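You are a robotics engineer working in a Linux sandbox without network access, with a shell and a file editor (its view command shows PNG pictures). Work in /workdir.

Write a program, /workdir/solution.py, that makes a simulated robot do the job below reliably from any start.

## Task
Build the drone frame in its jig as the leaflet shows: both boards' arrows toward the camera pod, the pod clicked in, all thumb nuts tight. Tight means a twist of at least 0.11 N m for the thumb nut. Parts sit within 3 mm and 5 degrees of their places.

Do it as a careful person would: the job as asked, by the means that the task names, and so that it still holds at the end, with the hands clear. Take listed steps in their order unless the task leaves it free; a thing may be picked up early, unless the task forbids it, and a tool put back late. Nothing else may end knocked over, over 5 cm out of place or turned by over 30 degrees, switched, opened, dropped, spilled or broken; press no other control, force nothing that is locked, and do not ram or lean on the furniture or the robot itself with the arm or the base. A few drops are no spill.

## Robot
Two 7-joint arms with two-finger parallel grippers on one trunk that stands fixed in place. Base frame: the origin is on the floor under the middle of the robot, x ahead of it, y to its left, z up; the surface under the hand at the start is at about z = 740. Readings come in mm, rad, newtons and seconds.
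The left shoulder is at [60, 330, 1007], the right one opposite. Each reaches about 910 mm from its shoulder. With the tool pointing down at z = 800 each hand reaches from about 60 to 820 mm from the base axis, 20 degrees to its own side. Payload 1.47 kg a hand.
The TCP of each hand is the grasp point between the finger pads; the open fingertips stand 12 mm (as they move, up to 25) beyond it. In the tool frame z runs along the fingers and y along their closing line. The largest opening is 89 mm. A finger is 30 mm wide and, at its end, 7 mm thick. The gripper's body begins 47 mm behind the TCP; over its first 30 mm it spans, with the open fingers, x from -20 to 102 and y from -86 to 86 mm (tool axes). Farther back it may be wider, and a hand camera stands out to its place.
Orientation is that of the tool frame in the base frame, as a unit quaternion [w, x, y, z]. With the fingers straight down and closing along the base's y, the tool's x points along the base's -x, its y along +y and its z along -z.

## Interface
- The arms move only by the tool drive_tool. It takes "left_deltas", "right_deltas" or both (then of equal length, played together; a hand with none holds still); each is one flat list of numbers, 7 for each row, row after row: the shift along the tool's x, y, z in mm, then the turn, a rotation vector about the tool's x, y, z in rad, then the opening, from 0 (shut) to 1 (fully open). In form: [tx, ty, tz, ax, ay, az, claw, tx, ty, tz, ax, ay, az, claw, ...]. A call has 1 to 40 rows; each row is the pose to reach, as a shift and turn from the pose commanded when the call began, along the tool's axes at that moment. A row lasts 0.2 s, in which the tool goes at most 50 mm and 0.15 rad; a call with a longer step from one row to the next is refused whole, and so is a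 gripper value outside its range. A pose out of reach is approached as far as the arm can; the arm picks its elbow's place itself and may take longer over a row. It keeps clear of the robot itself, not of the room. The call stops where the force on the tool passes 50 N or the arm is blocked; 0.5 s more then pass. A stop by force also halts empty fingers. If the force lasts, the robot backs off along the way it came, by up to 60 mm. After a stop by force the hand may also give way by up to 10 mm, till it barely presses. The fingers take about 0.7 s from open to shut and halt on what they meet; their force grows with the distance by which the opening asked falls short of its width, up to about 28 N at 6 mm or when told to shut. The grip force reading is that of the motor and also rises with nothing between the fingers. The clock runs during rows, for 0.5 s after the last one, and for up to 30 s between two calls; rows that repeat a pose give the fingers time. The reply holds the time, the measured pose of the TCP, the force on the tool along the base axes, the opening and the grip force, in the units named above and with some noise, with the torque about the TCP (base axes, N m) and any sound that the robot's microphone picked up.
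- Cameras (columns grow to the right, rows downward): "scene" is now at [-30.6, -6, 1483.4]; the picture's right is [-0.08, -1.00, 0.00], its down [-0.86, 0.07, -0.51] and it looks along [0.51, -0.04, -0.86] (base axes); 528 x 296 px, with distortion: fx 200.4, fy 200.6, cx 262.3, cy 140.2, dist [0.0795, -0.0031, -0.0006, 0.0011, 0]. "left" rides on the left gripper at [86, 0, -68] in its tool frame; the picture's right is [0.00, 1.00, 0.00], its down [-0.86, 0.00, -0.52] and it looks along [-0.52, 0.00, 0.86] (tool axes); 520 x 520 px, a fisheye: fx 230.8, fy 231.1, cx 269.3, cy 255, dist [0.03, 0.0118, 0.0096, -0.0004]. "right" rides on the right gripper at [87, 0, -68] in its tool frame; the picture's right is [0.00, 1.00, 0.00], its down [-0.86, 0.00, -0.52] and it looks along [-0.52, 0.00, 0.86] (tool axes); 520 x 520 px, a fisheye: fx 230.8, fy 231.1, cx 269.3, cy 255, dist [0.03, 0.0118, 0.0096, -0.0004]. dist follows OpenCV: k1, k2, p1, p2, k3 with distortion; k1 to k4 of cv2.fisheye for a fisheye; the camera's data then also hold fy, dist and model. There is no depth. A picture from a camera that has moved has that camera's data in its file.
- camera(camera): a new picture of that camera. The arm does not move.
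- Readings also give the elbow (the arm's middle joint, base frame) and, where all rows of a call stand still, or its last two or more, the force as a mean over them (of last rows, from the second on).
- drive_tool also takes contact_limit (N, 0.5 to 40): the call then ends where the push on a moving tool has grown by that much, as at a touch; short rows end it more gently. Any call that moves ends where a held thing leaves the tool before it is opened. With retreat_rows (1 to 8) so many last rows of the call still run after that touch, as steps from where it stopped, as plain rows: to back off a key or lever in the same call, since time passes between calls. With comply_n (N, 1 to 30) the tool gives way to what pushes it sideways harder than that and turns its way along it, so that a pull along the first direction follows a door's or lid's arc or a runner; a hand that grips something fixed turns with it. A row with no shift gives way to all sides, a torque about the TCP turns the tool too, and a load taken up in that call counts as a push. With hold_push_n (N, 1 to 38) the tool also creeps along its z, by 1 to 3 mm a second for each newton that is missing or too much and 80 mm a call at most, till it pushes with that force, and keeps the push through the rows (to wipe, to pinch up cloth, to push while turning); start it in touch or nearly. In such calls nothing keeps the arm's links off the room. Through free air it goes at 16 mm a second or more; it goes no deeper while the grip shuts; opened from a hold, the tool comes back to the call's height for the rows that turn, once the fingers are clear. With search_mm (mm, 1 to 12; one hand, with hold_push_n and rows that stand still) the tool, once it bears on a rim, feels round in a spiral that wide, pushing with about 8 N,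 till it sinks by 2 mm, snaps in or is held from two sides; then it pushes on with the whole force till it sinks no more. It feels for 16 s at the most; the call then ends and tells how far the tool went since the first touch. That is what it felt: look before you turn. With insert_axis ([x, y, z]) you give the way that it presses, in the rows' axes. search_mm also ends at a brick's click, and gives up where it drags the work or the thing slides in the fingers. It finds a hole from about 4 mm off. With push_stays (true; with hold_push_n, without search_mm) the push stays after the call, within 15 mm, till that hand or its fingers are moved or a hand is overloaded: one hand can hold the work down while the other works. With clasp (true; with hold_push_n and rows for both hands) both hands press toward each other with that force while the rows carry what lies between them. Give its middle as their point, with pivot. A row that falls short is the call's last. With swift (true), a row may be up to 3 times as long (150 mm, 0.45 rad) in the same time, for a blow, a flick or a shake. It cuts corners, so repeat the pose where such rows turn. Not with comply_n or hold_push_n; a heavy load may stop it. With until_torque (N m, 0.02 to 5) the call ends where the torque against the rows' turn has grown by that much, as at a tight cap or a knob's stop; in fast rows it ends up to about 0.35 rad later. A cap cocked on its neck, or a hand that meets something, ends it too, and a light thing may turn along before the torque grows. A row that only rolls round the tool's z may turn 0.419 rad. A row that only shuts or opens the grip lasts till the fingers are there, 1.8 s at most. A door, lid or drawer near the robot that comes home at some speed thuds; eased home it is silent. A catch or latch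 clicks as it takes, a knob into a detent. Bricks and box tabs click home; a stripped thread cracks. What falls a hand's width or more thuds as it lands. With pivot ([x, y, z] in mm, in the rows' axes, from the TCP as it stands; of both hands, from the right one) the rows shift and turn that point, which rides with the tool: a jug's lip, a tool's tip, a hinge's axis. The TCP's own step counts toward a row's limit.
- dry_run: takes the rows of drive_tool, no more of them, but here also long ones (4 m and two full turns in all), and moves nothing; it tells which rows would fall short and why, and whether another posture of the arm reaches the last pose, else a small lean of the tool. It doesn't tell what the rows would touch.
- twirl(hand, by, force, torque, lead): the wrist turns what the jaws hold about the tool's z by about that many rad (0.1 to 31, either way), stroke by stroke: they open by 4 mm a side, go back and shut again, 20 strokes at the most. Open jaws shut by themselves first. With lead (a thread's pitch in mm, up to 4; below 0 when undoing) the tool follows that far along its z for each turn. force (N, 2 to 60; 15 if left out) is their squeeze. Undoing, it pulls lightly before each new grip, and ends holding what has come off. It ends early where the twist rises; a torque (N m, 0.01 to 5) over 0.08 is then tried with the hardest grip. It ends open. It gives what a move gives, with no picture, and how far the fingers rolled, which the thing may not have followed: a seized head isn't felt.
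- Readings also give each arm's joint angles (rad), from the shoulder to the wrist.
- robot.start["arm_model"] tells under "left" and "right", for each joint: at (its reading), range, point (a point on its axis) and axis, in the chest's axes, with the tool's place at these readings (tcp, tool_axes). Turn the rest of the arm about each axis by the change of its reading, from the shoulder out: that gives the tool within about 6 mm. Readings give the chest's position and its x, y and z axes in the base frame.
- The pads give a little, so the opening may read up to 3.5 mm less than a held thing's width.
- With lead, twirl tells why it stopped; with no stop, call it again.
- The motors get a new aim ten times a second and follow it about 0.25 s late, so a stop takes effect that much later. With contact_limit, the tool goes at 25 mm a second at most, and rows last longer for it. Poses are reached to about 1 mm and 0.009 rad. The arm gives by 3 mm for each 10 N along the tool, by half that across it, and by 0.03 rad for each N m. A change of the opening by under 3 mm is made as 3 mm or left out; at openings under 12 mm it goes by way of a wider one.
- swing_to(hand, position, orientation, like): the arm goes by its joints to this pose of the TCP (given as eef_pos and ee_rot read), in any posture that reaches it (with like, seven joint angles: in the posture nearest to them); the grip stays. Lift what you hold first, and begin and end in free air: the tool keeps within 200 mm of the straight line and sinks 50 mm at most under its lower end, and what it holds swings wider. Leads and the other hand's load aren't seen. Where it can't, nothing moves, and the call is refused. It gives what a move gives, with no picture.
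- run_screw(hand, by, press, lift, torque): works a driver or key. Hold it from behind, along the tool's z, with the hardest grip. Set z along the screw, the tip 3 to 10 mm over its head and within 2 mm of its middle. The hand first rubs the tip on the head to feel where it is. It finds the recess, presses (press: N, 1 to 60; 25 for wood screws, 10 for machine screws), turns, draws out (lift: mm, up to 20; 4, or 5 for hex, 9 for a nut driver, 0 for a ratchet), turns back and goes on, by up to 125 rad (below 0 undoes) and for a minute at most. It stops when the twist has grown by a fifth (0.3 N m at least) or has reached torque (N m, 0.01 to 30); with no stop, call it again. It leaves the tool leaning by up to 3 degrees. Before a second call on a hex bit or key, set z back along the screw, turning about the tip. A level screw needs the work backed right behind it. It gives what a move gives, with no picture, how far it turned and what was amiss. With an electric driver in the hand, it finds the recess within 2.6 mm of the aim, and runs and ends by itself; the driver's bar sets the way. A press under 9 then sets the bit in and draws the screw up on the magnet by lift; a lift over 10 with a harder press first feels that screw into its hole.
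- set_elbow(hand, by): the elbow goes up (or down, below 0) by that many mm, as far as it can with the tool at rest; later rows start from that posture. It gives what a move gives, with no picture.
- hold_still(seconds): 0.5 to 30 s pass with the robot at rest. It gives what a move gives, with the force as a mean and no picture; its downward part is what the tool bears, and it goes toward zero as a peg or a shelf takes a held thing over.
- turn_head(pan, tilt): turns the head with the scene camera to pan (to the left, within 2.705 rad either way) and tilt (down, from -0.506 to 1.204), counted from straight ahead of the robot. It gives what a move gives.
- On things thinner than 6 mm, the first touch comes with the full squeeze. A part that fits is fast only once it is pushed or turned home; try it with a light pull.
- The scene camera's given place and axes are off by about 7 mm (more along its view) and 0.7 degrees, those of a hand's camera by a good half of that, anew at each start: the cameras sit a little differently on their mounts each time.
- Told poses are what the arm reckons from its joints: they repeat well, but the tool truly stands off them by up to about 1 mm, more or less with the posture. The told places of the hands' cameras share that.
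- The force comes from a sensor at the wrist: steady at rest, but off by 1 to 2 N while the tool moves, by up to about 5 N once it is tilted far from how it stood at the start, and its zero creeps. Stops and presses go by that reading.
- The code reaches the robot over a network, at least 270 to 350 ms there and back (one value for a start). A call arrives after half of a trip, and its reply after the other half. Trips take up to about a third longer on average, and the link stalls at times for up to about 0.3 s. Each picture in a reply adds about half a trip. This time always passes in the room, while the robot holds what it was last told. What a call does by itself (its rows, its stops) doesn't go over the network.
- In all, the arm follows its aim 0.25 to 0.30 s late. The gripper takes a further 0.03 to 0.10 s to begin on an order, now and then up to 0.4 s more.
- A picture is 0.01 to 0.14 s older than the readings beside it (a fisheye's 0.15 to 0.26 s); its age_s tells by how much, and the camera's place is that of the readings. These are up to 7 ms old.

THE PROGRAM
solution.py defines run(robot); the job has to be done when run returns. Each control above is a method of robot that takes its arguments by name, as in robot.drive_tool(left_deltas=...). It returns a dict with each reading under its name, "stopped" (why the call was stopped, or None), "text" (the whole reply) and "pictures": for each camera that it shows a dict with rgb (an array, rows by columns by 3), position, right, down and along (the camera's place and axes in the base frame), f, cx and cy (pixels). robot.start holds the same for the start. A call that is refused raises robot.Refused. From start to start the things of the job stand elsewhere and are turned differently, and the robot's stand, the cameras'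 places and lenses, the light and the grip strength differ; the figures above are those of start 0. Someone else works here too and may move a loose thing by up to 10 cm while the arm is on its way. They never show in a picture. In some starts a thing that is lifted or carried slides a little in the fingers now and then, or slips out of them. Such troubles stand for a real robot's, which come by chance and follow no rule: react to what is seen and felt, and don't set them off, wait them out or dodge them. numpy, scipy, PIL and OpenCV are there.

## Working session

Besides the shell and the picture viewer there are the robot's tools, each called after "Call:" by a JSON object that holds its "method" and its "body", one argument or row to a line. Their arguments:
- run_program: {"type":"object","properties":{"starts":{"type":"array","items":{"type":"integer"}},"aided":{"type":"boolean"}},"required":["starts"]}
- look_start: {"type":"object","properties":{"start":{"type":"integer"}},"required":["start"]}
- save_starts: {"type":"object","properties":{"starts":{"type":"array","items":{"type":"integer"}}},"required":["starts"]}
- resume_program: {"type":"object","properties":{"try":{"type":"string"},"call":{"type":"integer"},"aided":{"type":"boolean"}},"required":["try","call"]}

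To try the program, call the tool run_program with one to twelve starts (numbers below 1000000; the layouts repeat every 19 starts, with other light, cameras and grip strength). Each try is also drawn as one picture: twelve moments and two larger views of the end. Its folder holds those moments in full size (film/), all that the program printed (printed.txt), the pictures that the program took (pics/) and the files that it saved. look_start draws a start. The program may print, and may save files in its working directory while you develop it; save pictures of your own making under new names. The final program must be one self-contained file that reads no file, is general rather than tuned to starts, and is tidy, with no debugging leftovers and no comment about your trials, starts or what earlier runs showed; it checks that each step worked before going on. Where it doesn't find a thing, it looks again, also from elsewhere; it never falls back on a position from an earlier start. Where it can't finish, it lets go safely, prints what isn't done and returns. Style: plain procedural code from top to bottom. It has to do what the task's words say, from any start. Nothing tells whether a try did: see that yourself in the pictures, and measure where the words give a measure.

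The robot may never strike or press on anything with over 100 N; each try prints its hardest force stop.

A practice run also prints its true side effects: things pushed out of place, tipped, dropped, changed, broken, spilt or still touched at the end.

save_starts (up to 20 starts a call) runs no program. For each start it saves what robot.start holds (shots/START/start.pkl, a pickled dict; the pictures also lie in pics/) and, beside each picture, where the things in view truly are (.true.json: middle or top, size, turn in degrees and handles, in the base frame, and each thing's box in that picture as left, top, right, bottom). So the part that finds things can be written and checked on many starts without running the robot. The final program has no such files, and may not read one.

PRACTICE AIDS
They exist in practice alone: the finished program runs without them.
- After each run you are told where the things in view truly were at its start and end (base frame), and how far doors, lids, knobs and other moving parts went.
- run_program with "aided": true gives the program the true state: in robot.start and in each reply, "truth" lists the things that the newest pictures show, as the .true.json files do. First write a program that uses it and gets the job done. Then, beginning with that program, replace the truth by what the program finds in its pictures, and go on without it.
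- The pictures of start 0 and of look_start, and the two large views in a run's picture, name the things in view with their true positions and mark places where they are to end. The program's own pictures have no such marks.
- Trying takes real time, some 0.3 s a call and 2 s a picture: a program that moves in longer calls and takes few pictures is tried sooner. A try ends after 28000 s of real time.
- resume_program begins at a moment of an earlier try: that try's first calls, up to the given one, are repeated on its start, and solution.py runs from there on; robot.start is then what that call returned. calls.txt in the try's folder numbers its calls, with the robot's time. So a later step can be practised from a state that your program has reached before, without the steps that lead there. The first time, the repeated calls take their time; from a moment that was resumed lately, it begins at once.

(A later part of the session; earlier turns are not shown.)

```bash
cd /workdir/dev; cat s4_motion.py s5_jig.py
```

```text
# ---------------------------------------------------------------- moving

OPEN = 88.7                     # the largest opening
TABLE = 740.0
TRAVEL = TABLE + 125            # the TCP's height on the way: what it holds clears all on the table
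WRIST = 247.0                   # from the TCP back to the wrist
REACH = 709.0                   # from the shoulder to the wrist
UPRIGHT = 445.0                 # how far out the wrist is when the upper arm stands upright
WRIST_STOP = 16 * DEG           # kept free at both ends of the wrist's one turn


class GiveUp(Exception):
    """The job cannot be finished; the text says why."""


def begin(robot):
    STATE.clear()
    STATE.update(robot=robot, reading=robot.start, heard="", mounted=[], loose={kind: [] for kind in KIT}, failed=[], held=None,
                 toppled=set())
    chest, axes = np.array(robot.start["chest position"]), np.array(robot.start["chest axes"])
    for hand in HANDS:
        STATE[hand] = {"aim": tool_pose(hand), "samples": 1, "opening": min(OPEN, width_of(hand)), "mount": MOUNT.copy(),
                       "shoulder": chest + np.array(robot.start["arm_model"][hand]["point"][0]) @ axes, "parked": False}


def call(name, **arguments):
    STATE["reading"] = getattr(STATE["robot"], name)(**arguments)
    STATE["heard"] += str(STATE["reading"].get("heard", ""))
    return STATE["reading"]


def tool_pose(hand):
    w, x, y, z = STATE["reading"][hand + "_ee_rot"]
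    pose = frame(STATE["reading"][hand + "_eef_pos"])
    pose[:3, :3] = Rotation.from_quat([x, y, z, w]).as_matrix()
    return pose


def width_of(hand):
    return STATE["reading"][hand + "_gripper_width"]


def force_on(hand):
    return np.array(STATE["reading"][hand + "_contact_force"], float)


def wrist_of(tool):
    return tool[:3, 3] - WRIST * tool[:3, 2]


def bearing(hand, place):
    way = place - STATE[hand]["shoulder"]
    return np.arctan2(way[1], way[0])


def heading_of(tool):
    return yaw_of(tool @ FLIP)


def turn_of(hand, tool):
    """How far the wrist is wound at this pose, from 0 at one of its stops to a full turn at the other."""
    return SIDE[hand] * (heading_of(tool) - bearing(hand, wrist_of(tool))) % (2 * np.pi)


def turn_now(hand):
    joint = STATE["reading"][hand + "_joint angles"][6] + np.pi
    return joint + wrap(turn_of(hand, STATE[hand]["aim"]) - joint)


def stretch(hand, tool):
    return np.linalg.norm(wrist_of(tool) - STATE[hand]["shoulder"])


def within_reach(hand, tool):
    return 230 < stretch(hand, tool) < REACH and WRIST_STOP < turn_of(hand, tool) < 2 * np.pi - WRIST_STOP


def raised(tool, height=TRAVEL):
    return shifted(tool, (0, 0, max(0.0, height - tool[2, 3])))


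def wound(hand, place, turn, pitch=0.0):
    """The tool pointing down at place, with the wrist wound by turn."""
    return tool_at(place, bearing(hand, np.array(place, float)) + SIDE[hand] * turn, pitch)


def drive(hand, path, opening=None, **options):
    """Plays poses as the rows of one call, with one opening or one for each. True if they ran to the end."""
    arm = STATE[hand]
    openings = np.broadcast_to(arm["opening"] if opening is None else opening, len(path))
    back, arm["opening"] = inverse(arm["aim"]), openings[-1]
    rows = [float(value) for pose, gap in zip(path, openings) for value in (*untwist(back @ pose), min(gap / OPEN, 1))]
    stopped = call("drive_tool", **{hand + "_deltas": rows}, **options)["stopped"]
    now = tool_pose(hand)
    if stopped and "line" in stopped:
        poses = [arm["aim"]] + path
        poses = [pose for start, end in zip(poses, poses[1:]) for pose in line(start, end, 0.25)]
        arm["aim"] = min(poses, key=lambda pose: np.linalg.norm(untwist(inverse(pose) @ now) * [1, 1, 1, 50, 50, 50]))
        arm["samples"] = 1
    elif stopped or "hold_push_n" in options:
        arm.update(aim=now, samples=1)
    else:
        arm["aim"] = path[-1]
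    return not stopped


def line(start, end, step):
    """Poses from start to end, the short way round, at most step mm apart."""
    turn = untwist(inverse(start) @ end)[3:]
    count = int(max(1, np.ceil(np.linalg.norm(end[:3, 3] - start[:3, 3]) / step), np.ceil(np.linalg.norm(turn) / 0.14)))
    path = [start @ twist(np.r_[0, 0, 0, turn * i / count]) for i in range(1, count + 1)]
    for i, pose in enumerate(path):
        pose[:3, 3] = start[:3, 3] + (end[:3, 3] - start[:3, 3]) * (i + 1) / count
    return path


def roll(start, angle, step=0.41, sink=0.0):
    """Poses that roll the tool round its z by angle, sinking along it by so much in all."""
    count = int(np.ceil(abs(angle) / step))
    return [start @ twist(np.array([0, 0, sink, 0, 0, angle]) * i / count) for i in range(1, count + 1)]


def go(hand, target, opening=None, step=45.0, rest=0, **options):
    return drive(hand, line(STATE[hand]["aim"], target, step) + [target] * rest, opening, **options)


def crossing(hand, start, end, turn):
    """Poses from start, where the wrist is wound by turn, to end, without passing the wrist's stops."""
    swing = wrap(bearing(hand, wrist_of(end)) - bearing(hand, wrist_of(start))) + SIDE[hand] * (turn_of(hand, end) - turn)
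    count = int(max(1, np.ceil(np.linalg.norm(end[:3, 3] - start[:3, 3]) / 47)))
    spare = np.sign(swing) * max(0.0, abs(swing) - 0.13 * count)
    before, after = [], []
    if abs(spare) > 0.3 and tilt_of(start) < 0.02 and (start[0, 3] < end[0, 3] or tilt_of(end) >= 0.02):
        before = roll(start, -spare)
        start, swing = before[-1], swing - spare
    elif abs(spare) > 0.3 and tilt_of(end) < 0.02:
        end, swing = end @ twist([0, 0, 0, 0, 0, spare]), swing - spare
        after = roll(end, -spare)
    swing += wrap(heading_of(end) - heading_of(start) - swing)
    leans = [untwist(frame(yaw=-heading_of(pose)) @ pose @ FLIP)[3:] for pose in (start, end)]
    count = int(max(count, np.ceil((abs(swing) + np.linalg.norm(leans[1] - leans[0])) / 0.145)))
    path = [frame(start[:3, 3] + (end[:3, 3] - start[:3, 3]) * part, heading_of(start) + swing * part)
            @ twist(np.r_[0, 0, 0, leans[0] + (leans[1] - leans[0]) * part]) @ FLIP for part in np.arange(1, count + 1) / count]
    return before + path + after


def route(hand, target):
    """Poses that lead to target: straight up to the travelling height, across, and straight down."""
    start = STATE[hand]["aim"]
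    if apart(start[:3, 3], target[:3, 3]) < 12 and abs(turn_of(hand, target) - turn_now(hand)) < 0.15:
        return line(start, target, 30)
    top, over = raised(start), raised(target)
    rise = line(start, top, 30) if top[2, 3] > start[2, 3] + 1 else []
    fall = line(over, target, 30) if over[2, 3] > target[2, 3] + 1 else []
    return rise + crossing(hand, top if rise else start, over if fall else target, turn_now(hand)) + fall


def arrived(hand):
    """Corrects the record of the commanded pose by the reading in free air. True if the two were close."""
    arm = STATE[hand]
    off = untwist(inverse(arm["aim"]) @ tool_pose(hand))
    close = np.linalg.norm(off[:3]) < 2.2 and np.linalg.norm(off[3:]) < 0.02
    arm["samples"] = arm["samples"] + 1 if close else 1
    arm["aim"] = arm["aim"] @ twist(off / arm["samples"])
    return close


def swing(hand, target):
    """Takes the arm by its joints to well above target, with its elbow upright. False if it finds no way."""
    over = raised(target, TRAVEL + 50)
    x, y, z, w = Rotation.from_matrix(over[:3, :3]).as_quat()
    out = apart(wrist_of(over), STATE[hand]["shoulder"]) - UPRIGHT
    like = [-SIDE[hand] * bearing(hand, wrist_of(over)), out / 300, 0, 2.2 - out / 260, 0, 0.95, turn_of(hand, over) - np.pi]
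    if STATE[hand]["aim"][2, 3] < TRAVEL + 45:
        go(hand, raised(STATE[hand]["aim"], TRAVEL + 50), step=30)
    try:
        call("swing_to", hand=hand, position=over[:3, 3].tolist(), orientation=[w, x, y, z], like=[float(v) for v in like])
    except STATE["robot"].Refused:
        note('swing refused', hand, np.array(STATE['reading'][hand + '_joint angles']))  # dev
        return False
    STATE[hand].update(aim=tool_pose(hand), samples=1)
    return True


def straighten(hand, target):
    """Brings an arm whose elbow has drifted aside back upright on its way to target, if need be from a plain posture."""
    if not swing(hand, target):
        shoulder, now = STATE[hand]["shoulder"], STATE[hand]["aim"]
        place = (*shoulder[:2] + polar(UPRIGHT, bearing(hand, now[:3, 3])), TRAVEL + 50)
        drive(hand, route(hand, wound(hand, place, turn_now(hand)))[:40])
        call("set_elbow", hand=hand, by=300)
        swing(hand, tool_pose(hand))


def fly(hand, target, opening=None):
    """Takes the tool to target through free air. True if it got there and no stop came between."""
    STATE[hand]["parked"] = False
    joints = STATE["reading"][hand + "_joint angles"]
    far = apart(STATE[hand]["aim"][:3, 3], target[:3, 3]) > 120
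    drifted = far and not STATE["held"] and (abs(joints[2]) > 0.6 or abs(joints[4]) > 0.45)
    for attempt in range(4):
        if attempt == 2 or (attempt == 0 and drifted):
            straighten(hand, target)
        path = route(hand, target) + [target] * 2
        if not all(drive(hand, path[i:i + 40], opening) for i in range(0, len(path), 40)):
            return False
        if arrived(hand):
            return True
        note('not arrived', hand, pp(target), pp(tool_pose(hand)), np.array(STATE['reading'][hand + '_joint angles']))  # dev
    return False


def park(hand):
    """Takes a hand out of the other one's way."""
    if not STATE[hand]["parked"]:
        place = STATE[hand]["shoulder"] + [330, SIDE[hand] * 170, -40]
        fly(hand, wound(hand, place, np.clip(turn_now(hand), 1.0, 5.2)))
        STATE[hand]["parked"] = True


def use(hand):
    park(HANDS[1 - HANDS.index(hand)])


def look(hand):
    call("hold_still", seconds=0.5)
    picture = STATE["robot"].camera(camera=hand)["pictures"][hand]
    return make_view(picture, hand, tool_pose(hand)[:3, 3], width_of(hand))


# ---------------------------------------------------------------- the jig, and the cameras' mounts

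# Colours as hue from, hue to (degrees), least saturation, least brightness.
COLOURS = {"blue": (200, 232, 0.42, 70), "orange": (18, 35, 0.5, 70), "red": (350, 22, 0.17, 90),
           "purple": (250, 300, 0.27, 50), "yellow": (35, 66, 0.33, 80)}


def coloured(rgb, colour):
    low, high, saturation, brightness = COLOURS[colour]
    hsv = cv2.cvtColor(cv2.GaussianBlur(np.maximum(rgb, 0), (0, 0), 0.8), cv2.COLOR_RGB2HSV)
    return ((hsv[..., 0] - low) % 360 < (high - low) % 360) & (hsv[..., 1] > saturation) & (hsv[..., 2] > brightness)


def blobs(view, colour, z, least, most):
    """Patches of a colour whose area on the level z is between least and most: their pixels and middles."""
    count, labels = cv2.connectedComponents(coloured(view["rgb"], colour).astype(np.uint8))
    found = []
    for number, window in enumerate(ndimage.find_objects(labels), 1):
        pixels = np.argwhere(labels[window] == number)[:, ::-1] + [window[1].start, window[0].start]
        middle, right, below = on_level(view, pixels.mean(0) + [[0, 0], [1, 0], [0, 1]], z)
        area = len(pixels) * np.linalg.norm(np.cross(right - middle, below - middle))
        if least < area < most and len(pixels) > 5 and apart(middle, view["eye"][:3, 3]) < 1.6 * (view["eye"][2, 3] - z):
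            found.append({"pixels": pixels, "middle": middle, "area": area})
    return found


def jig_in(view):
    """The jig's rough pose from its four blue pads and the orange clips for the pod, or None."""
    z = TABLE + 13
    pads = np.array([blob["middle"] for blob in blobs(view, "blue", z, 450, 1700)]).reshape(-1, 3)
    corners = at_height(polar(135.0, DIAGONALS), 0)
    for first in pads:
        for second in pads:
            pose = frame((first + second) / 2, np.arctan2(*(first - second)[1::-1]) - DIAGONALS[0])
            gaps = np.linalg.norm(carry(pose, corners)[:, None] - pads, axis=2).min(1)
            if np.sort(gaps)[2] < 16 and max(gaps[0], gaps[2]) < 16:
                colours, places = top_view(view, pose[:3, 3], 240, 1.0)
                clips = carry(inverse(pose), places[coloured(colours, "orange")])
                votes = [np.sum(np.linalg.norm(clips[:, :2] - polar(80.0, k * np.pi / 2), axis=1) < 40) for k in range(4)]
                if max(votes) > 40:
                    return pose @ frame(yaw=np.argmax(votes) * np.pi / 2)
    return None


def find_jig():
    start = STATE["robot"].start
    for hand in HANDS:
        if hand in start["pictures"]:
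            jig = jig_in(make_view(start["pictures"][hand], hand, start[hand + "_eef_pos"], start[hand + "_gripper_width"]))
            if jig is not None:
                return jig
    for hand, x, y in (("left", 450, 50), ("left", 600, 150), ("right", 450, -150), ("right", 600, -100)):
        use(hand)
        fly(hand, wound(hand, (x, y, TABLE + 270), 0.7), OPEN)
        jig = jig_in(look(hand))
        if jig is not None:
            return jig
    raise GiveUp("the jig was not found")


def nearest_place(hand, place, limit):
    """The place, drawn toward the shoulder as far as needed to lie within limit of it."""
    shoulder, place = STATE[hand]["shoulder"], np.array(place, float)
    place[:2] = shoulder[:2] + (place[:2] - shoulder[:2]) * min(1.0, limit / apart(place, shoulder))
    return place


def calibrate(hand, views):
    """Finds how the camera sits on its mount, and the jig, from views of the jig's pads. True if they agree."""
    jig, values = STATE["jig"], np.zeros(12)

    def remounted(values):
        return [dict(view, eye=view["tool"] @ MOUNT @ twist(values[:6])) for view in views]

    def residuals(values):
        pose = jig @ twist(values[6:])
        return np.concatenate([weighted_misfit(view, found, pose) for view, found in zip(remounted(values), edges)])

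    for reach in (14, 10, 7, 4, 2.5, 1.5):
        edges = [find_edges(view, SHAPES["jig"], jig @ twist(values[6:]), reach) for view in remounted(values)]
        values = robust_solve(residuals, values, [5, 5, 6, 0.008, 0.008, 0.008, 15, 15, 5, 0, 0, 0.1], 0.5 * reach)
    jig = jig @ twist(values[6:])
    share, count = agreement(remounted(values), SHAPES["jig"], jig)
    note('calibrate', hand, values[:3], values[3:6] * 1e3, pp(jig), share, count)  # dev
    if share < 0.7 or count < 80 * len(views):
        return False
    STATE[hand].update(mount=MOUNT @ twist(values[:6]), level=jig[2, 3])
    STATE["jig"] = jig
    for view in views:
        view["eye"] = view["tool"] @ STATE[hand]["mount"]
    return True


def study_jig(hand):
    """Looks at the jig from all round and calibrates the hand's camera on it."""
    stands = [(40, 0, 150), (115, 16, 135), (180, -20, 150), (245, 0, 115), (320, 14, 160)]
    views = []
    for attempt in range(2):
        for turn, pitch, height in stands[::-1] if turn_now(hand) > np.pi else stands:
            place = nearest_place(hand, STATE["jig"][:3, 3] + [-15, SIDE[hand] * 25, height + 25 * attempt], 620)
            if fly(hand, wound(hand, place, turn * DEG, pitch * DEG), OPEN):
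                views.append(look(hand))
        if len(views) > 3 and calibrate(hand, views):
            return views
    raise GiveUp("the %s camera could not be calibrated on the jig" % hand)
```

```bash
cd /workdir/dev; cat s6_parts.py s7_plan.py
```

```text
# ---------------------------------------------------------------- finding the parts

def spots(views, colour, z, least, most):
    """The places of patches of a colour that lie about the height z, each from all the views that show it."""
    lines = [(number, view["eye"][:3, 3], unit(blob["middle"] - view["eye"][:3, 3]))
             for number, view in enumerate(views) for blob in blobs(view, colour, z, least, most)]
    lines.sort(key=lambda line: line[2][2])

    def meeting(group):
        across = [np.eye(3) - np.outer(way, way) for _, _, way in group]
        normal = sum(across) + np.diag([0, 0, 0.01])
        return np.linalg.solve(normal, sum(a @ line[1] for a, line in zip(across, group)) + [0, 0, 0.01 * z])

    def miss(line, place):
        return np.linalg.norm(np.cross(place - line[1], line[2]))

    places = []
    while lines:
        group, rest = lines[:1], []
        for line in lines[1:]:
            place = meeting(group + [line])
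            fits = abs(place[2] - z) < 22 and all(miss(other, place) < 1.5 + 0.07 * np.sqrt(most) for other in group + [line])
            (group if fits and all(line[0] != other[0] for other in group) else rest).append(line)
        places.append(meeting(group))
        lines = rest
    return places


def matches(view, kind, z, turns):
    """The poses at which a flat part on the level z fits the edges of one view best."""
    scale, eye = 1.5, view["eye"][:3, 3]
    point, _, out, tone = shape_edges(SHAPES[kind], np.array([0, 0, 1000.0]))
    chosen = np.linspace(0, len(point) - 1, 70).astype(int)
    centre = eye + 0.35 * (eye[2] - z) * view["eye"][:3, 2]
    colours, places = top_view(view, (centre[0], centre[1], z + point[:, 2].mean()), 2.2 * (eye[2] - z) + 100, scale)
    seen = cv2.erode(in_sight(view, places).astype(np.float32), np.ones((5, 5)))
    answers = {}
    for name in set(tone):
        down, right = np.gradient(cv2.GaussianBlur(colours @ np.float32(TONES[name][0]), (0, 0), 0.8))
        strength = np.hypot(down, right) + 1e-6
        for k in range(16):
            along = -(right * np.cos(k * np.pi / 8) + down * np.sin(k * np.pi / 8)) / strength
            answer = np.maximum(np.abs(along) if name == "any" else along, 0) ** 6 * strength / (strength + 3) * seen
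            answers[name, k] = np.pad(cv2.GaussianBlur(answer.astype(np.float32), (0, 0), 0.8), 60)
    size, yaws, scores = len(seen), np.arange(0, 2 * np.pi / turns - 0.01, 5 * DEG), []
    for yaw in yaws:
        offsets = np.round(turned(point[chosen, :2], yaw) / scale).astype(int) + 60
        ways = np.round((np.arctan2(out[chosen, 1], out[chosen, 0]) + yaw) * 8 / np.pi).astype(int) % 16
        scores.append(sum(answers[name, k][y:y + size, x:x + size] for name, k, (x, y) in zip(tone[chosen], ways, offsets)))
    best, poses = np.max(scores, 0), []
    for _ in range(3):
        row, column = np.unravel_index(best.argmax(), best.shape)
        poses.append((best[row, column] / 70, frame((*places[row, column, :2], z), yaws[np.argmax([s[row, column] for s in scores])])))
        best[max(0, row - 20):row + 20, max(0, column - 20):column + 20] = 0
    return poses


def best_views(views, place, size, count=4):
    """The views that show the surroundings of a place best."""
    ring = place + at_height(circle(size, count=8), 0)
    costs = [np.linalg.norm(view["eye"][:3, 3] - place) + apart(view["eye"][:3, 3], place) + 500 * np.mean(~in_sight(view, ring))
             for view in views]
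    return [views[i] for i in np.argsort(costs)[:count] if costs[i] < min(min(costs) + 220, 640)]


def arm_guesses(views, motor):
    """For an arm with this motor and each of several tilts: the pose that puts its beam on the darkest stripe."""
    spine, yaws = np.array([[x - 113.43, 0, -15] for x in np.arange(-2, 92, 8)]), np.arange(0, 360, 2) * DEG
    greys = [cv2.GaussianBlur(view["rgb"].mean(2), (0, 0), 1) for view in views]
    guesses = []
    tilts, eye = [(0, 0), (0, -6), (0, 6), (0, -12), (0, -20), (0, 12), (-22, 0), (22, 0)], views[0]["eye"][:3, 3]
    if "motor arm" in STATE["toppled"]:
        tilts += [(sign * bank, pitch) for bank, pitch in ((90, -4), (90, 4), (70, -4), (120, -2), (135, 2)) for sign in (1, -1)]
    for bank, pitch in tilts:
        if abs(bank) > 50 and len(views) == 1:
            motor = eye + (motor - eye) * (TABLE + 18 - eye[2]) / (motor[2] - eye[2])
        tilt = twist([0, 0, 0, 0, pitch * DEG, 0]) @ rolled(bank * DEG)
        stripes = (carry(tilt, spine)[:, None] + np.outer((-2.5, 2.5, -14, 14), (0, 1, 0))).reshape(-1, 3)
        poses = [frame(motor, yaw) for yaw in yaws]
        points, scores = np.array([carry(pose, stripes) for pose in poses]), 0
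        for view, grey in zip(views, greys):
            values = sample(grey, project(view, points)).reshape(len(poses), -1, 4)
            contrast = np.clip(values[..., 2:].min(2) - values[..., :2].max(2), -10, 40)
            scores = scores + np.sum(contrast * in_sight(view, points).reshape(values.shape).all(2), 1)
        guesses.append(poses[scores.argmax()] @ tilt @ frame((-113.43, 0, -19)))
    return [guess for guess in guesses if guess[2, 3] > TABLE - 10]


def middle_of(kind, pose):
    return carry(pose, KIT[kind]["middle"])


def alike(kind, pose):
    """The poses in which a part lies just as it does in this one."""
    return [pose @ frame(yaw=2 * np.pi * k / KIT[kind]["turns"]) for k in range(KIT[kind]["turns"])]


def on_table(place):
    x, y, z = place - STATE["jig"][:3, 3]
    return -228 < x < (250 if abs(y) < 260 else 340) and abs(y) < 640 and -25 < z < 45


def on_frame(kind, place):
    """Whether a part of this kind at place would be a piece of the frame that is being built."""
    x, y, _ = carry(inverse(STATE["jig"]), place)
    if "plate" in kind:
        return np.hypot(x, y) < 60
    return any(apart((x, y), middle_of(kind, seat)) < 15 for other, seat in STATE["mounted"] if other == kind)


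def rough_poses(kind, views):
    """For each thing in the views that might be a part of this kind: the poses that are worth a fit."""
    if kind == "motor arm":
        motors = [motor for motor in spots(views, "red", TABLE + 28, 200 if kind in STATE["toppled"] else 420, 1400) if on_table(motor)]
        return [arm_guesses(best_views(views, motor, 25), motor) for motor in motors if best_views(views, motor, 25)]
    if kind == "camera pod":
        tilts = [(0, 0)] + [(85, 0), (-85, 0), (0, 110), (0, -105), (0, 25), (0, -25), (25, 0), (-25, 0)] * (kind in STATE["toppled"])
        stances = [frame(yaw=k * np.pi / 6) @ twist(np.r_[0, 0, 0, tilt, 0] * DEG) for tilt in tilts for k in range(12)]
        return [[frame(place) @ stance @ frame((0, 0, -16)) for stance in stances] for place in spots(views, "orange", TABLE + 20, 700, 4200)]
    if kind in ("spacer", "thumb nut"):
        places = spots(views, "purple", TABLE + 16, 60, 520) if kind == "spacer" else spots(views, "yellow", TABLE + 8, 70, 450)
        stances = [frame()] + [frame(yaw=k * np.pi / 6) @ rolled(np.pi / 2) for k in range(12) if kind in STATE["toppled"]]
        return [[frame(place) @ stance @ inverse(frame(KIT[kind]["middle"])) for stance in stances] for place in places]
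    found = [match for view in views for match in matches(view, kind, TABLE + 11, 4 if kind == "middle plate" else 1)]
    found = [pose for score, pose in sorted(found, key=lambda match: -match[0]) if score > 0.25 and not on_frame(kind, pose[:3, 3])]
    turns = (0, 1, 2, 3) if "controller" in kind else (0,)
    stances = [frame()] + [twist([0, 0, 0, *polar(15 * DEG, k * np.pi / 3), 0]) for k in range(6) if kind in STATE["toppled"]]
    return [[pose @ stance @ frame(yaw=turn * np.pi / 2) for stance in stances for turn in turns] for pose in found[:8]]


def upset(kind, pose):
    """Whether a part is tilted by more than it would be in its tray or rack."""
    return pose[2, 2] < np.cos((30 if kind == "motor arm" else 9) * DEG)


def refine(kind, guess, views):
    """The pose near guess that fits the best of the views, and how well it does: from 0 to 1, or -1 out of sight."""
    views = best_views(views, middle_of(kind, guess), KIT[kind]["size"])
    if not views:
        return guess, -1.0
    if upset(kind, guess):
        doubt = (5, 5, 6, 0.12, 0.16, KIT[kind]["doubt"][5])
        pose = fit(views, SHAPES[kind], guess, doubt, (9, 6, 4, 2.5, 1.5)[KIT[kind]["size"] < 30:], guess @ frame(KIT[kind]["middle"]))
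    else:
        pose = fit(views, SHAPES[kind], guess, KIT[kind]["doubt"])
    share, count = agreement(views, SHAPES[kind], pose)
    return pose, share * min(1.0, count / (3.0 * KIT[kind]["size"]))


def best_fit(kind, guesses, views):
    """The best pose that comes of these guesses, and how well it fits. An upset one has to fit clearly better."""
    best = (-1.0, guesses[0], -1.0)
    for guess in guesses:
        if best[0] < 0.85 or not upset(kind, guess):
            pose, share = refine(kind, guess, views)
            if share > 0.8 or KIT[kind]["turns"] < 24 or not upset(kind, guess):
                best = max(best, (share - 0.08 * upset(kind, guess), pose, share), key=lambda result: result[0])
    return best[1:]


def levelled(kind, pose, views):
    """The pose fitted anew without those tilts that are too slight to be told from level."""
    axes = frame(middle_of(kind, pose), yaw_of(pose))
    if on_side(pose):
        if KIT[kind]["turns"] == 1 or tilt_of(pose) < 75 * DEG:
            return pose
        axis = pose[:3, 2]
        axes = frame(axes[:3, 3], np.arctan2(axis[0], -axis[1]))
        guess = axes @ rolled(np.pi / 2) @ frame(np.negative(KIT[kind]["middle"]))
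        return fit(views, SHAPES[kind], guess, (4, 4, 4, 0, 0, 0.1), (4, 2.5, 1.5), axes)
    lean = untwist(inverse(axes) @ pose)[3:5]
    tilted = np.abs(lean) > np.array(KIT[kind]["slight"]) * DEG
    guess = axes @ twist(np.r_[0, 0, 0, lean * tilted, 0]) @ frame(np.negative(KIT[kind]["middle"]))
    doubt = KIT[kind]["doubt"] * np.r_[1, 1, 1, tilted, 1]
    return fit(best_views(views, axes[:3, 3], KIT[kind]["size"]) or views, SHAPES[kind], guess, doubt, (2.5, 1.5))


def sightings(kind, views):
    """The poses of the loose parts of a kind that the views show, the surest first."""
    found, parts = [], []
    for guesses in rough_poses(kind, views):
        guesses = [pose for pose in guesses if on_table(middle_of(kind, pose)) and not on_frame(kind, middle_of(kind, pose))]
        if guesses and all(apart(middle_of(kind, guesses[0]), middle_of(kind, pose)) > 6 or share < 0.7 for pose, share in found):
            found.append(best_fit(kind, guesses, views))
    for pose, share in sorted(found, key=lambda result: -result[1]):
        if share < KIT[kind]["sure"] or any(apart(middle_of(kind, pose), middle_of(kind, other)) < 9 for other in parts):
            continue
        if kind != "middle plate" or all(refine("top plate", pose @ frame(yaw=a - np.pi / 4), views)[1] < 0.8 for a in DIAGONALS):
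            parts.append(levelled(kind, pose, views))
    return parts


def missing(kind):
    """How many parts of a kind are not on the frame yet."""
    return len(KIT[kind]["seats"]) - sum(other == kind for other, _ in STATE["mounted"])


def pixels_apart(view, first, second):
    return np.linalg.norm(project(view, first) - project(view, second), axis=-1).max()


def update(kind, views):
    """Brings the list of the loose parts of a kind up to date with new views; a single one only tells of changes."""
    fresh, confirmed, unseen = sightings(kind, views) if missing(kind) else [], [], []
    for pose in STATE["loose"][kind]:
        middle, single = middle_of(kind, pose), len(views) == 1
        others = [other for other in fresh if apart(middle, middle_of(kind, other)) > 9
                  and not (single and pixels_apart(views[0], middle, middle_of(kind, other)) < 9)]
        now, share = refine(kind, pose, views)
        if single and share > KIT[kind]["sure"] and pixels_apart(views[0], carry(pose, CLOUDS[kind]), carry(now, CLOUDS[kind])) < 5:
            confirmed.append(pose)
            fresh = others
        elif len(others) == len(fresh) and not 0 <= share < 0.45:
            unseen.append(pose)
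    STATE["loose"][kind] = (confirmed + fresh + unseen)[:missing(kind) + (len(KIT[kind]["seats"]) > 1)]


def survey(hand, attempt):
    """Looks over the hand's own side of the table, from other places at each attempt."""
    use(hand)
    turn, views = np.clip(turn_now(hand), 0.6, 2 * np.pi - 0.6), []
    for x, y in ((200, 200), (150, 360), (0, 330), (-110, 250))[::-1 if attempt % 2 else 1] + ((0, 40),) * (attempt > 0):
        place = STATE["jig"][:3, 3] + [x - 35 * (attempt % 4), SIDE[hand] * (y + (0, -70, 110)[attempt % 3]), 165]
        place[0] = max(place[0], 290.0)
        if fly(hand, wound(hand, nearest_place(hand, place, 670), turn), OPEN):
            views.append(look(hand))
    for kind in KIT:
        if attempt == 0 or KIT[kind]["tall"] or len(STATE["loose"][kind]) < missing(kind):
            update(kind, views)
    note('survey', hand, {k[:8]: [pp(p) for p in v] for k, v in STATE['loose'].items() if v})  # dev


# ---------------------------------------------------------------- planning a grasp

NEVER = 1000.0                  # the cost of what cannot be done
RIM = TABLE + 15                # no tray, rack or peg stands higher


def cloud_of(kind):
    """Points over a part's surface, in its own frame."""
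    points = [line["point"][::3] for line in SHAPES[kind]["rims"]]
    for corners, _ in SHAPES[kind]["solids"]:
        points += [corners[::2]] if len(corners) > 40 else [corners, (corners[:, None] + corners[::5]).reshape(-1, 3) / 2]
    return np.vstack(points + [[[113.43, 0, 38]]] * (kind == "motor arm"))


CLOUDS = {kind: cloud_of(kind) for kind in KIT}
BOLTS = np.array([(*polar(radius, a), z) for a in DIAGONALS for radius, top in ((OUTER, 51), (INNER, 31)) for z in range(top, 0, -10)])


def loose_points(but):
    """Points on all the loose parts but the one at the pose given."""
    return np.vstack([np.zeros((1, 3))] + [carry(pose, CLOUDS[kind]) for kind in KIT for pose in STATE["loose"][kind] if pose is not but])


def obstacles(but=None):
    built = np.vstack([BOLTS] + [carry(seat, CLOUDS[kind]) for kind, seat in STATE["mounted"]])
    return np.vstack([loose_points(but), carry(STATE["frame"], built)])


def pose_cost(hand, tool, widths, points):
    """What speaks against a pose of the tool with its jaws round a part: reach, the wrist's stops, things in the way."""
    if not within_reach(hand, raised(tool)) or stretch(hand, tool) < 270 and tilt_of(tool) > 0.7:
        return NEVER
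    camera, wrist = ((46, -30, -200), (106, 30, -52)), ((-55, -55, -300), (55, 55, -110))
    boxes = np.vstack([gripper_boxes(widths[1]), gripper_boxes(widths[0])[[1, 4]], [camera, wrist]])
    near = carry(inverse(tool), points[np.abs(points - tool[:3, 3]).max(1) < (125 if tilt_of(tool) < 0.7 else 260)])[:, None]
    beyond = np.maximum(boxes[:, 0] - near, near - boxes[:, 1]) + 2
    gap = np.linalg.norm(np.maximum(0, beyond), axis=2).min(initial=99.0) - 2
    body = np.array([(-20, 86, -47), (46, 86, -47), (106, 25, -55), (16, widths[1] / 2 + 42, -15)])
    body = carry(tool, np.vstack([body, body * [1, -1, 1]])) - STATE["jig"][:3, 3]
    leaflet = np.max((body[:, 0] - 230 - 0.45 * body[:, 2]) * (np.abs(body[:, 1]) < 270))
    crossing_over = max(0.0, -SIDE[hand] * tool[1, 3] - 70) / 40
    return (NEVER * (gap < -1.9) + 10 * max(0.0, -gap) + 0.6 * max(0.0, 6 - gap) + 0.5 * max(0.0, leaflet) + (tilt_of(tool) / 0.3) ** 2
            + max(0.0, stretch(hand, tool) - 680) / 20 + 4 * max(0.0, abs(turn_of(hand, tool) - np.pi) - 2.7) + crossing_over ** 2
            + 3 * (tilt_of(tool) > 0.7) * (abs(turn_of(hand, tool) - np.pi) - 1.2) ** 2)


def tip_corners(tool, width):
    return carry(tool, [(x, y, tip_depth(width)) for x in (-15, 15) for y in (-width / 2 - 7, width / 2 + 7)])


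def lowest_tip(tool, width):
    return tip_corners(tool, width)[:, 2].min()


def floor_under(part, corners):
    """The height of the jig's plate if a corner of the fingertips is over it, else that of the table or tray under the part."""
    jig = STATE["jig"]
    if np.abs(carry(inverse(jig), corners)[:, :2]).max(1).min() < 119:
        return jig[2, 3] - 2.5
    underside = carry(part, carry(inverse(part), corners.mean(0)) * [1, 1, 0])[2]
    return jig[2, 3] - (12.5 if underside < jig[2, 3] - 9.5 else 7.0)


def grasp_pose(part, grip):
    """The tool's pose for a grip, raised as far as the fingertips need to clear the floor, or the rims if they can."""
    tips, width, part = grip["tips"], grip["widths"][0], part @ grip["base"]
    tool = part @ tool_at((grip["x"], 0, tips[0] + 10 * abs(grip["lean"])), grip["yaw"], grip["lean"]) @ frame((0, 0, -tip_depth(width)))
    floor = RIM if tips[1] > 16 else floor_under(part, tip_corners(tool, grip["widths"][1]))
    return shifted(tool, (0, 0, max(0.0, floor + 0.7 - lowest_tip(tool, width))))


def tip_height(tool, part, grip):
    """How far above a part's underside the fingertips end where they hold it."""
    reach = 13 if grip["tips"][1] < 4 else 0
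    return carry(inverse(part @ grip["base"]) @ tool, [(x, 0, tip_depth(grip["widths"][0])) for x in (-reach, reach)])[:, 2].min()


def clutter_map(view, kind, part):
    """How sharply the picture changes at each pixel, without the part's own edges."""
    slopes = np.gradient(cv2.GaussianBlur(view["rgb"], (0, 0), 1.0), axis=(0, 1))
    clutter = np.clip(1.5 * (np.hypot(*slopes).max(2) - 3.5), 0, 6).astype(np.float32)
    for pixel in project(view, carry(part, shape_edges(SHAPES[kind], carry(inverse(part), view["eye"][:3, 3]))[0])):
        cv2.circle(clutter, tuple(np.round(pixel).astype(int).tolist()), 4, 0, -1)
    return clutter


def clutter_cost(tool, widths, maps):
    """How many edges, of rims and the like, the pictures show where the fingertips come down and shut."""
    if not maps or lowest_tip(tool, widths[0]) > RIM:
        return 0.0
    inner = 0.75 if widths[0] < 16 else widths[0] / 2 + 1
    xs, ys = np.meshgrid(np.arange(-15, 16, 2.0), np.arange(inner, widths[1] / 2 + 10, 1.5))
    points = carry(tool, np.stack([np.r_[xs, xs], np.r_[ys, -ys], np.full_like(np.r_[xs, xs], tip_depth(widths[0]))], -1))
    points[..., 2] = RIM - 3
    return np.mean([sample(clutter, project(view, points), cv2.INTER_LINEAR).sum() for view, clutter in maps]) / 65


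def grasps(kind, part, points, views=()):
    """All ways to take a loose part that lies among these points, the cheapest first."""
    maps, poses, found = [(view, clutter_map(view, kind, part)) for view in views], alike(kind, part), []
    for hand in HANDS:
        for grip in GRIPS[kind]:
            ways = []
            for pose in poses:
                if grip["lying"] != on_side(part) or grip["lying"] and (pose @ grip["base"])[2, 2] < 0.85:
                    continue
                tool = grasp_pose(pose, grip)
                cost = grip["cost"] + pose_cost(hand, tool, grip["widths"], points) + 0.7 * STATE[hand]["parked"]
                if cost < NEVER:
                    cost += clutter_cost(tool, grip["widths"], maps) + 0.1 * abs(turn_of(hand, tool) - turn_now(hand))
                    cost += 3 * max(0.0, tip_height(tool, pose, grip) - grip["tips"][1] + 1) + (tool[2, 1] / 0.08) ** 2
                    cost += sum(np.interp(apart(tool[:3, 3], other[:3, 3]), (5, 8, 50, 60), (5, 2.5, 2.5, 0))
                                for other in STATE["failed"] if abs(tool[:3, 1] @ other[:3, 1]) > 0.9)
                    ways.append({"kind": kind, "hand": hand, "grip": grip, "part": pose, "tool": tool, "cost": cost,
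                                 "held": inverse(tool) @ pose @ grip["settle"]})
            found += sorted(ways, key=lambda way: way["cost"])[:1]
    return sorted(found, key=lambda way: way["cost"])


def release_pose(plan, target):
    """The tool's pose with the held part at target, or as much above it as the fingertips need."""
    tool = target @ inverse(plan["held"])
    floor = target[2, 3] if plan["seat"] is None else STATE["frame"][2, 3] + KIT[plan["kind"]]["floor"]
    return shifted(tool, (0, 0, max(0.0, floor + 0.7 - lowest_tip(tool, plan["grip"]["widths"][0]))))


def cheapest(ways, target, seat, points):
    """The plan made of the way to take a part that brings it to target most easily, or None."""
    best = None
    for way in ways:
        if (best is None or way["cost"] < best["cost"]) and (seat is None or way["grip"]["firm"]):
            for pose in alike(way["kind"], target):
                plan = dict(way, seat=seat, target=inverse(STATE["frame"]) @ pose)
                plan["cost"] += pose_cost(way["hand"], release_pose(plan, pose), way["grip"]["widths"], points)
                if plan["cost"] < (best["cost"] if best else NEVER):
                    best = plan
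    return best


def blocked(kind, target, part):
    """Whether another loose part lies where this one would come down."""
    points = loose_points(part)
    points = points[np.abs(points - middle_of(kind, target)).max(1) < 100]
    return bool(len(points)) and np.linalg.norm(carry(target, CLOUDS[kind])[:, None, :2] - points[:, :2], axis=2).min() < 5


def resting_places(kind, part):
    """Free poses that both hands reach, to put a part down at: on the jig's plate or on the table before it."""
    small = KIT[kind]["size"] < 30
    places = [(-86, 0, -2.5)] * small + [(-172, 0, -12.5), (-172, 45, -12.5), (-172, -45, -12.5)] + [(86, 0, -2.5)] * small
    yaws = (0,) if KIT[kind]["turns"] > 1 else (0, 45, 90, 135, 180, 225, 270, 315) if small else (75, 90, 105, 255, 270, 285)
    poses = [frame(STATE["jig"][:3, 3] + place, yaw * DEG) @ frame(np.multiply(KIT[kind]["middle"], (-1, -1, 0)))
             for place in places for yaw in yaws]
    poses = [pose for pose in poses if not blocked(kind, pose, part)][:len(yaws) + 1]
    if part is not None and on_side(part) and not small:
        x, y, z = middle_of(kind, part)
        own = [frame((x, y, z - 11), yaw_of(part) + turn * DEG) @ frame((-60, 0, 0)) for turn in (0, -30, 30, 180, 150, 210)]
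        poses += [pose for pose in own if not blocked(kind, pose, part)]
    return poses


def plan_for(kind, part, seat, views=()):
    """How to bring a loose part to a seat: at once, or by way of a resting place if that is much easier. Or None."""
    points, target = obstacles(part), STATE["frame"] @ seat
    ways = grasps(kind, part, points, views)
    if not ways or blocked(kind, target, part):
        return None
    best = cheapest(ways, target, seat, points)
    for place in resting_places(kind, part):
        if best is None or best["cost"] > ways[0]["cost"] + 8:
            first, second = cheapest(ways, place, None, points), cheapest(grasps(kind, place, points), target, seat, points)
            if first and second and (best is None or first["cost"] + second["cost"] + 8 < best["cost"]):
                best = dict(first, cost=first["cost"] + second["cost"] + 8)
    return best


def next_task(kind):
    """The plan, loose part and free seat to do next: the hardest seat, with the part that suits it best. Or None."""
    tasks = []
    for seat in KIT[kind]["seats"]:
        if not any(seat is taken for _, taken in STATE["mounted"]):
            options = [(plan_for(kind, part, seat), part, seat) for part in STATE["loose"][kind]]
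            tasks += sorted([task for task in options if task[0]], key=lambda task: task[0]["cost"])[:1]
    return max(tasks, key=lambda task: task[0]["cost"], default=None)
```

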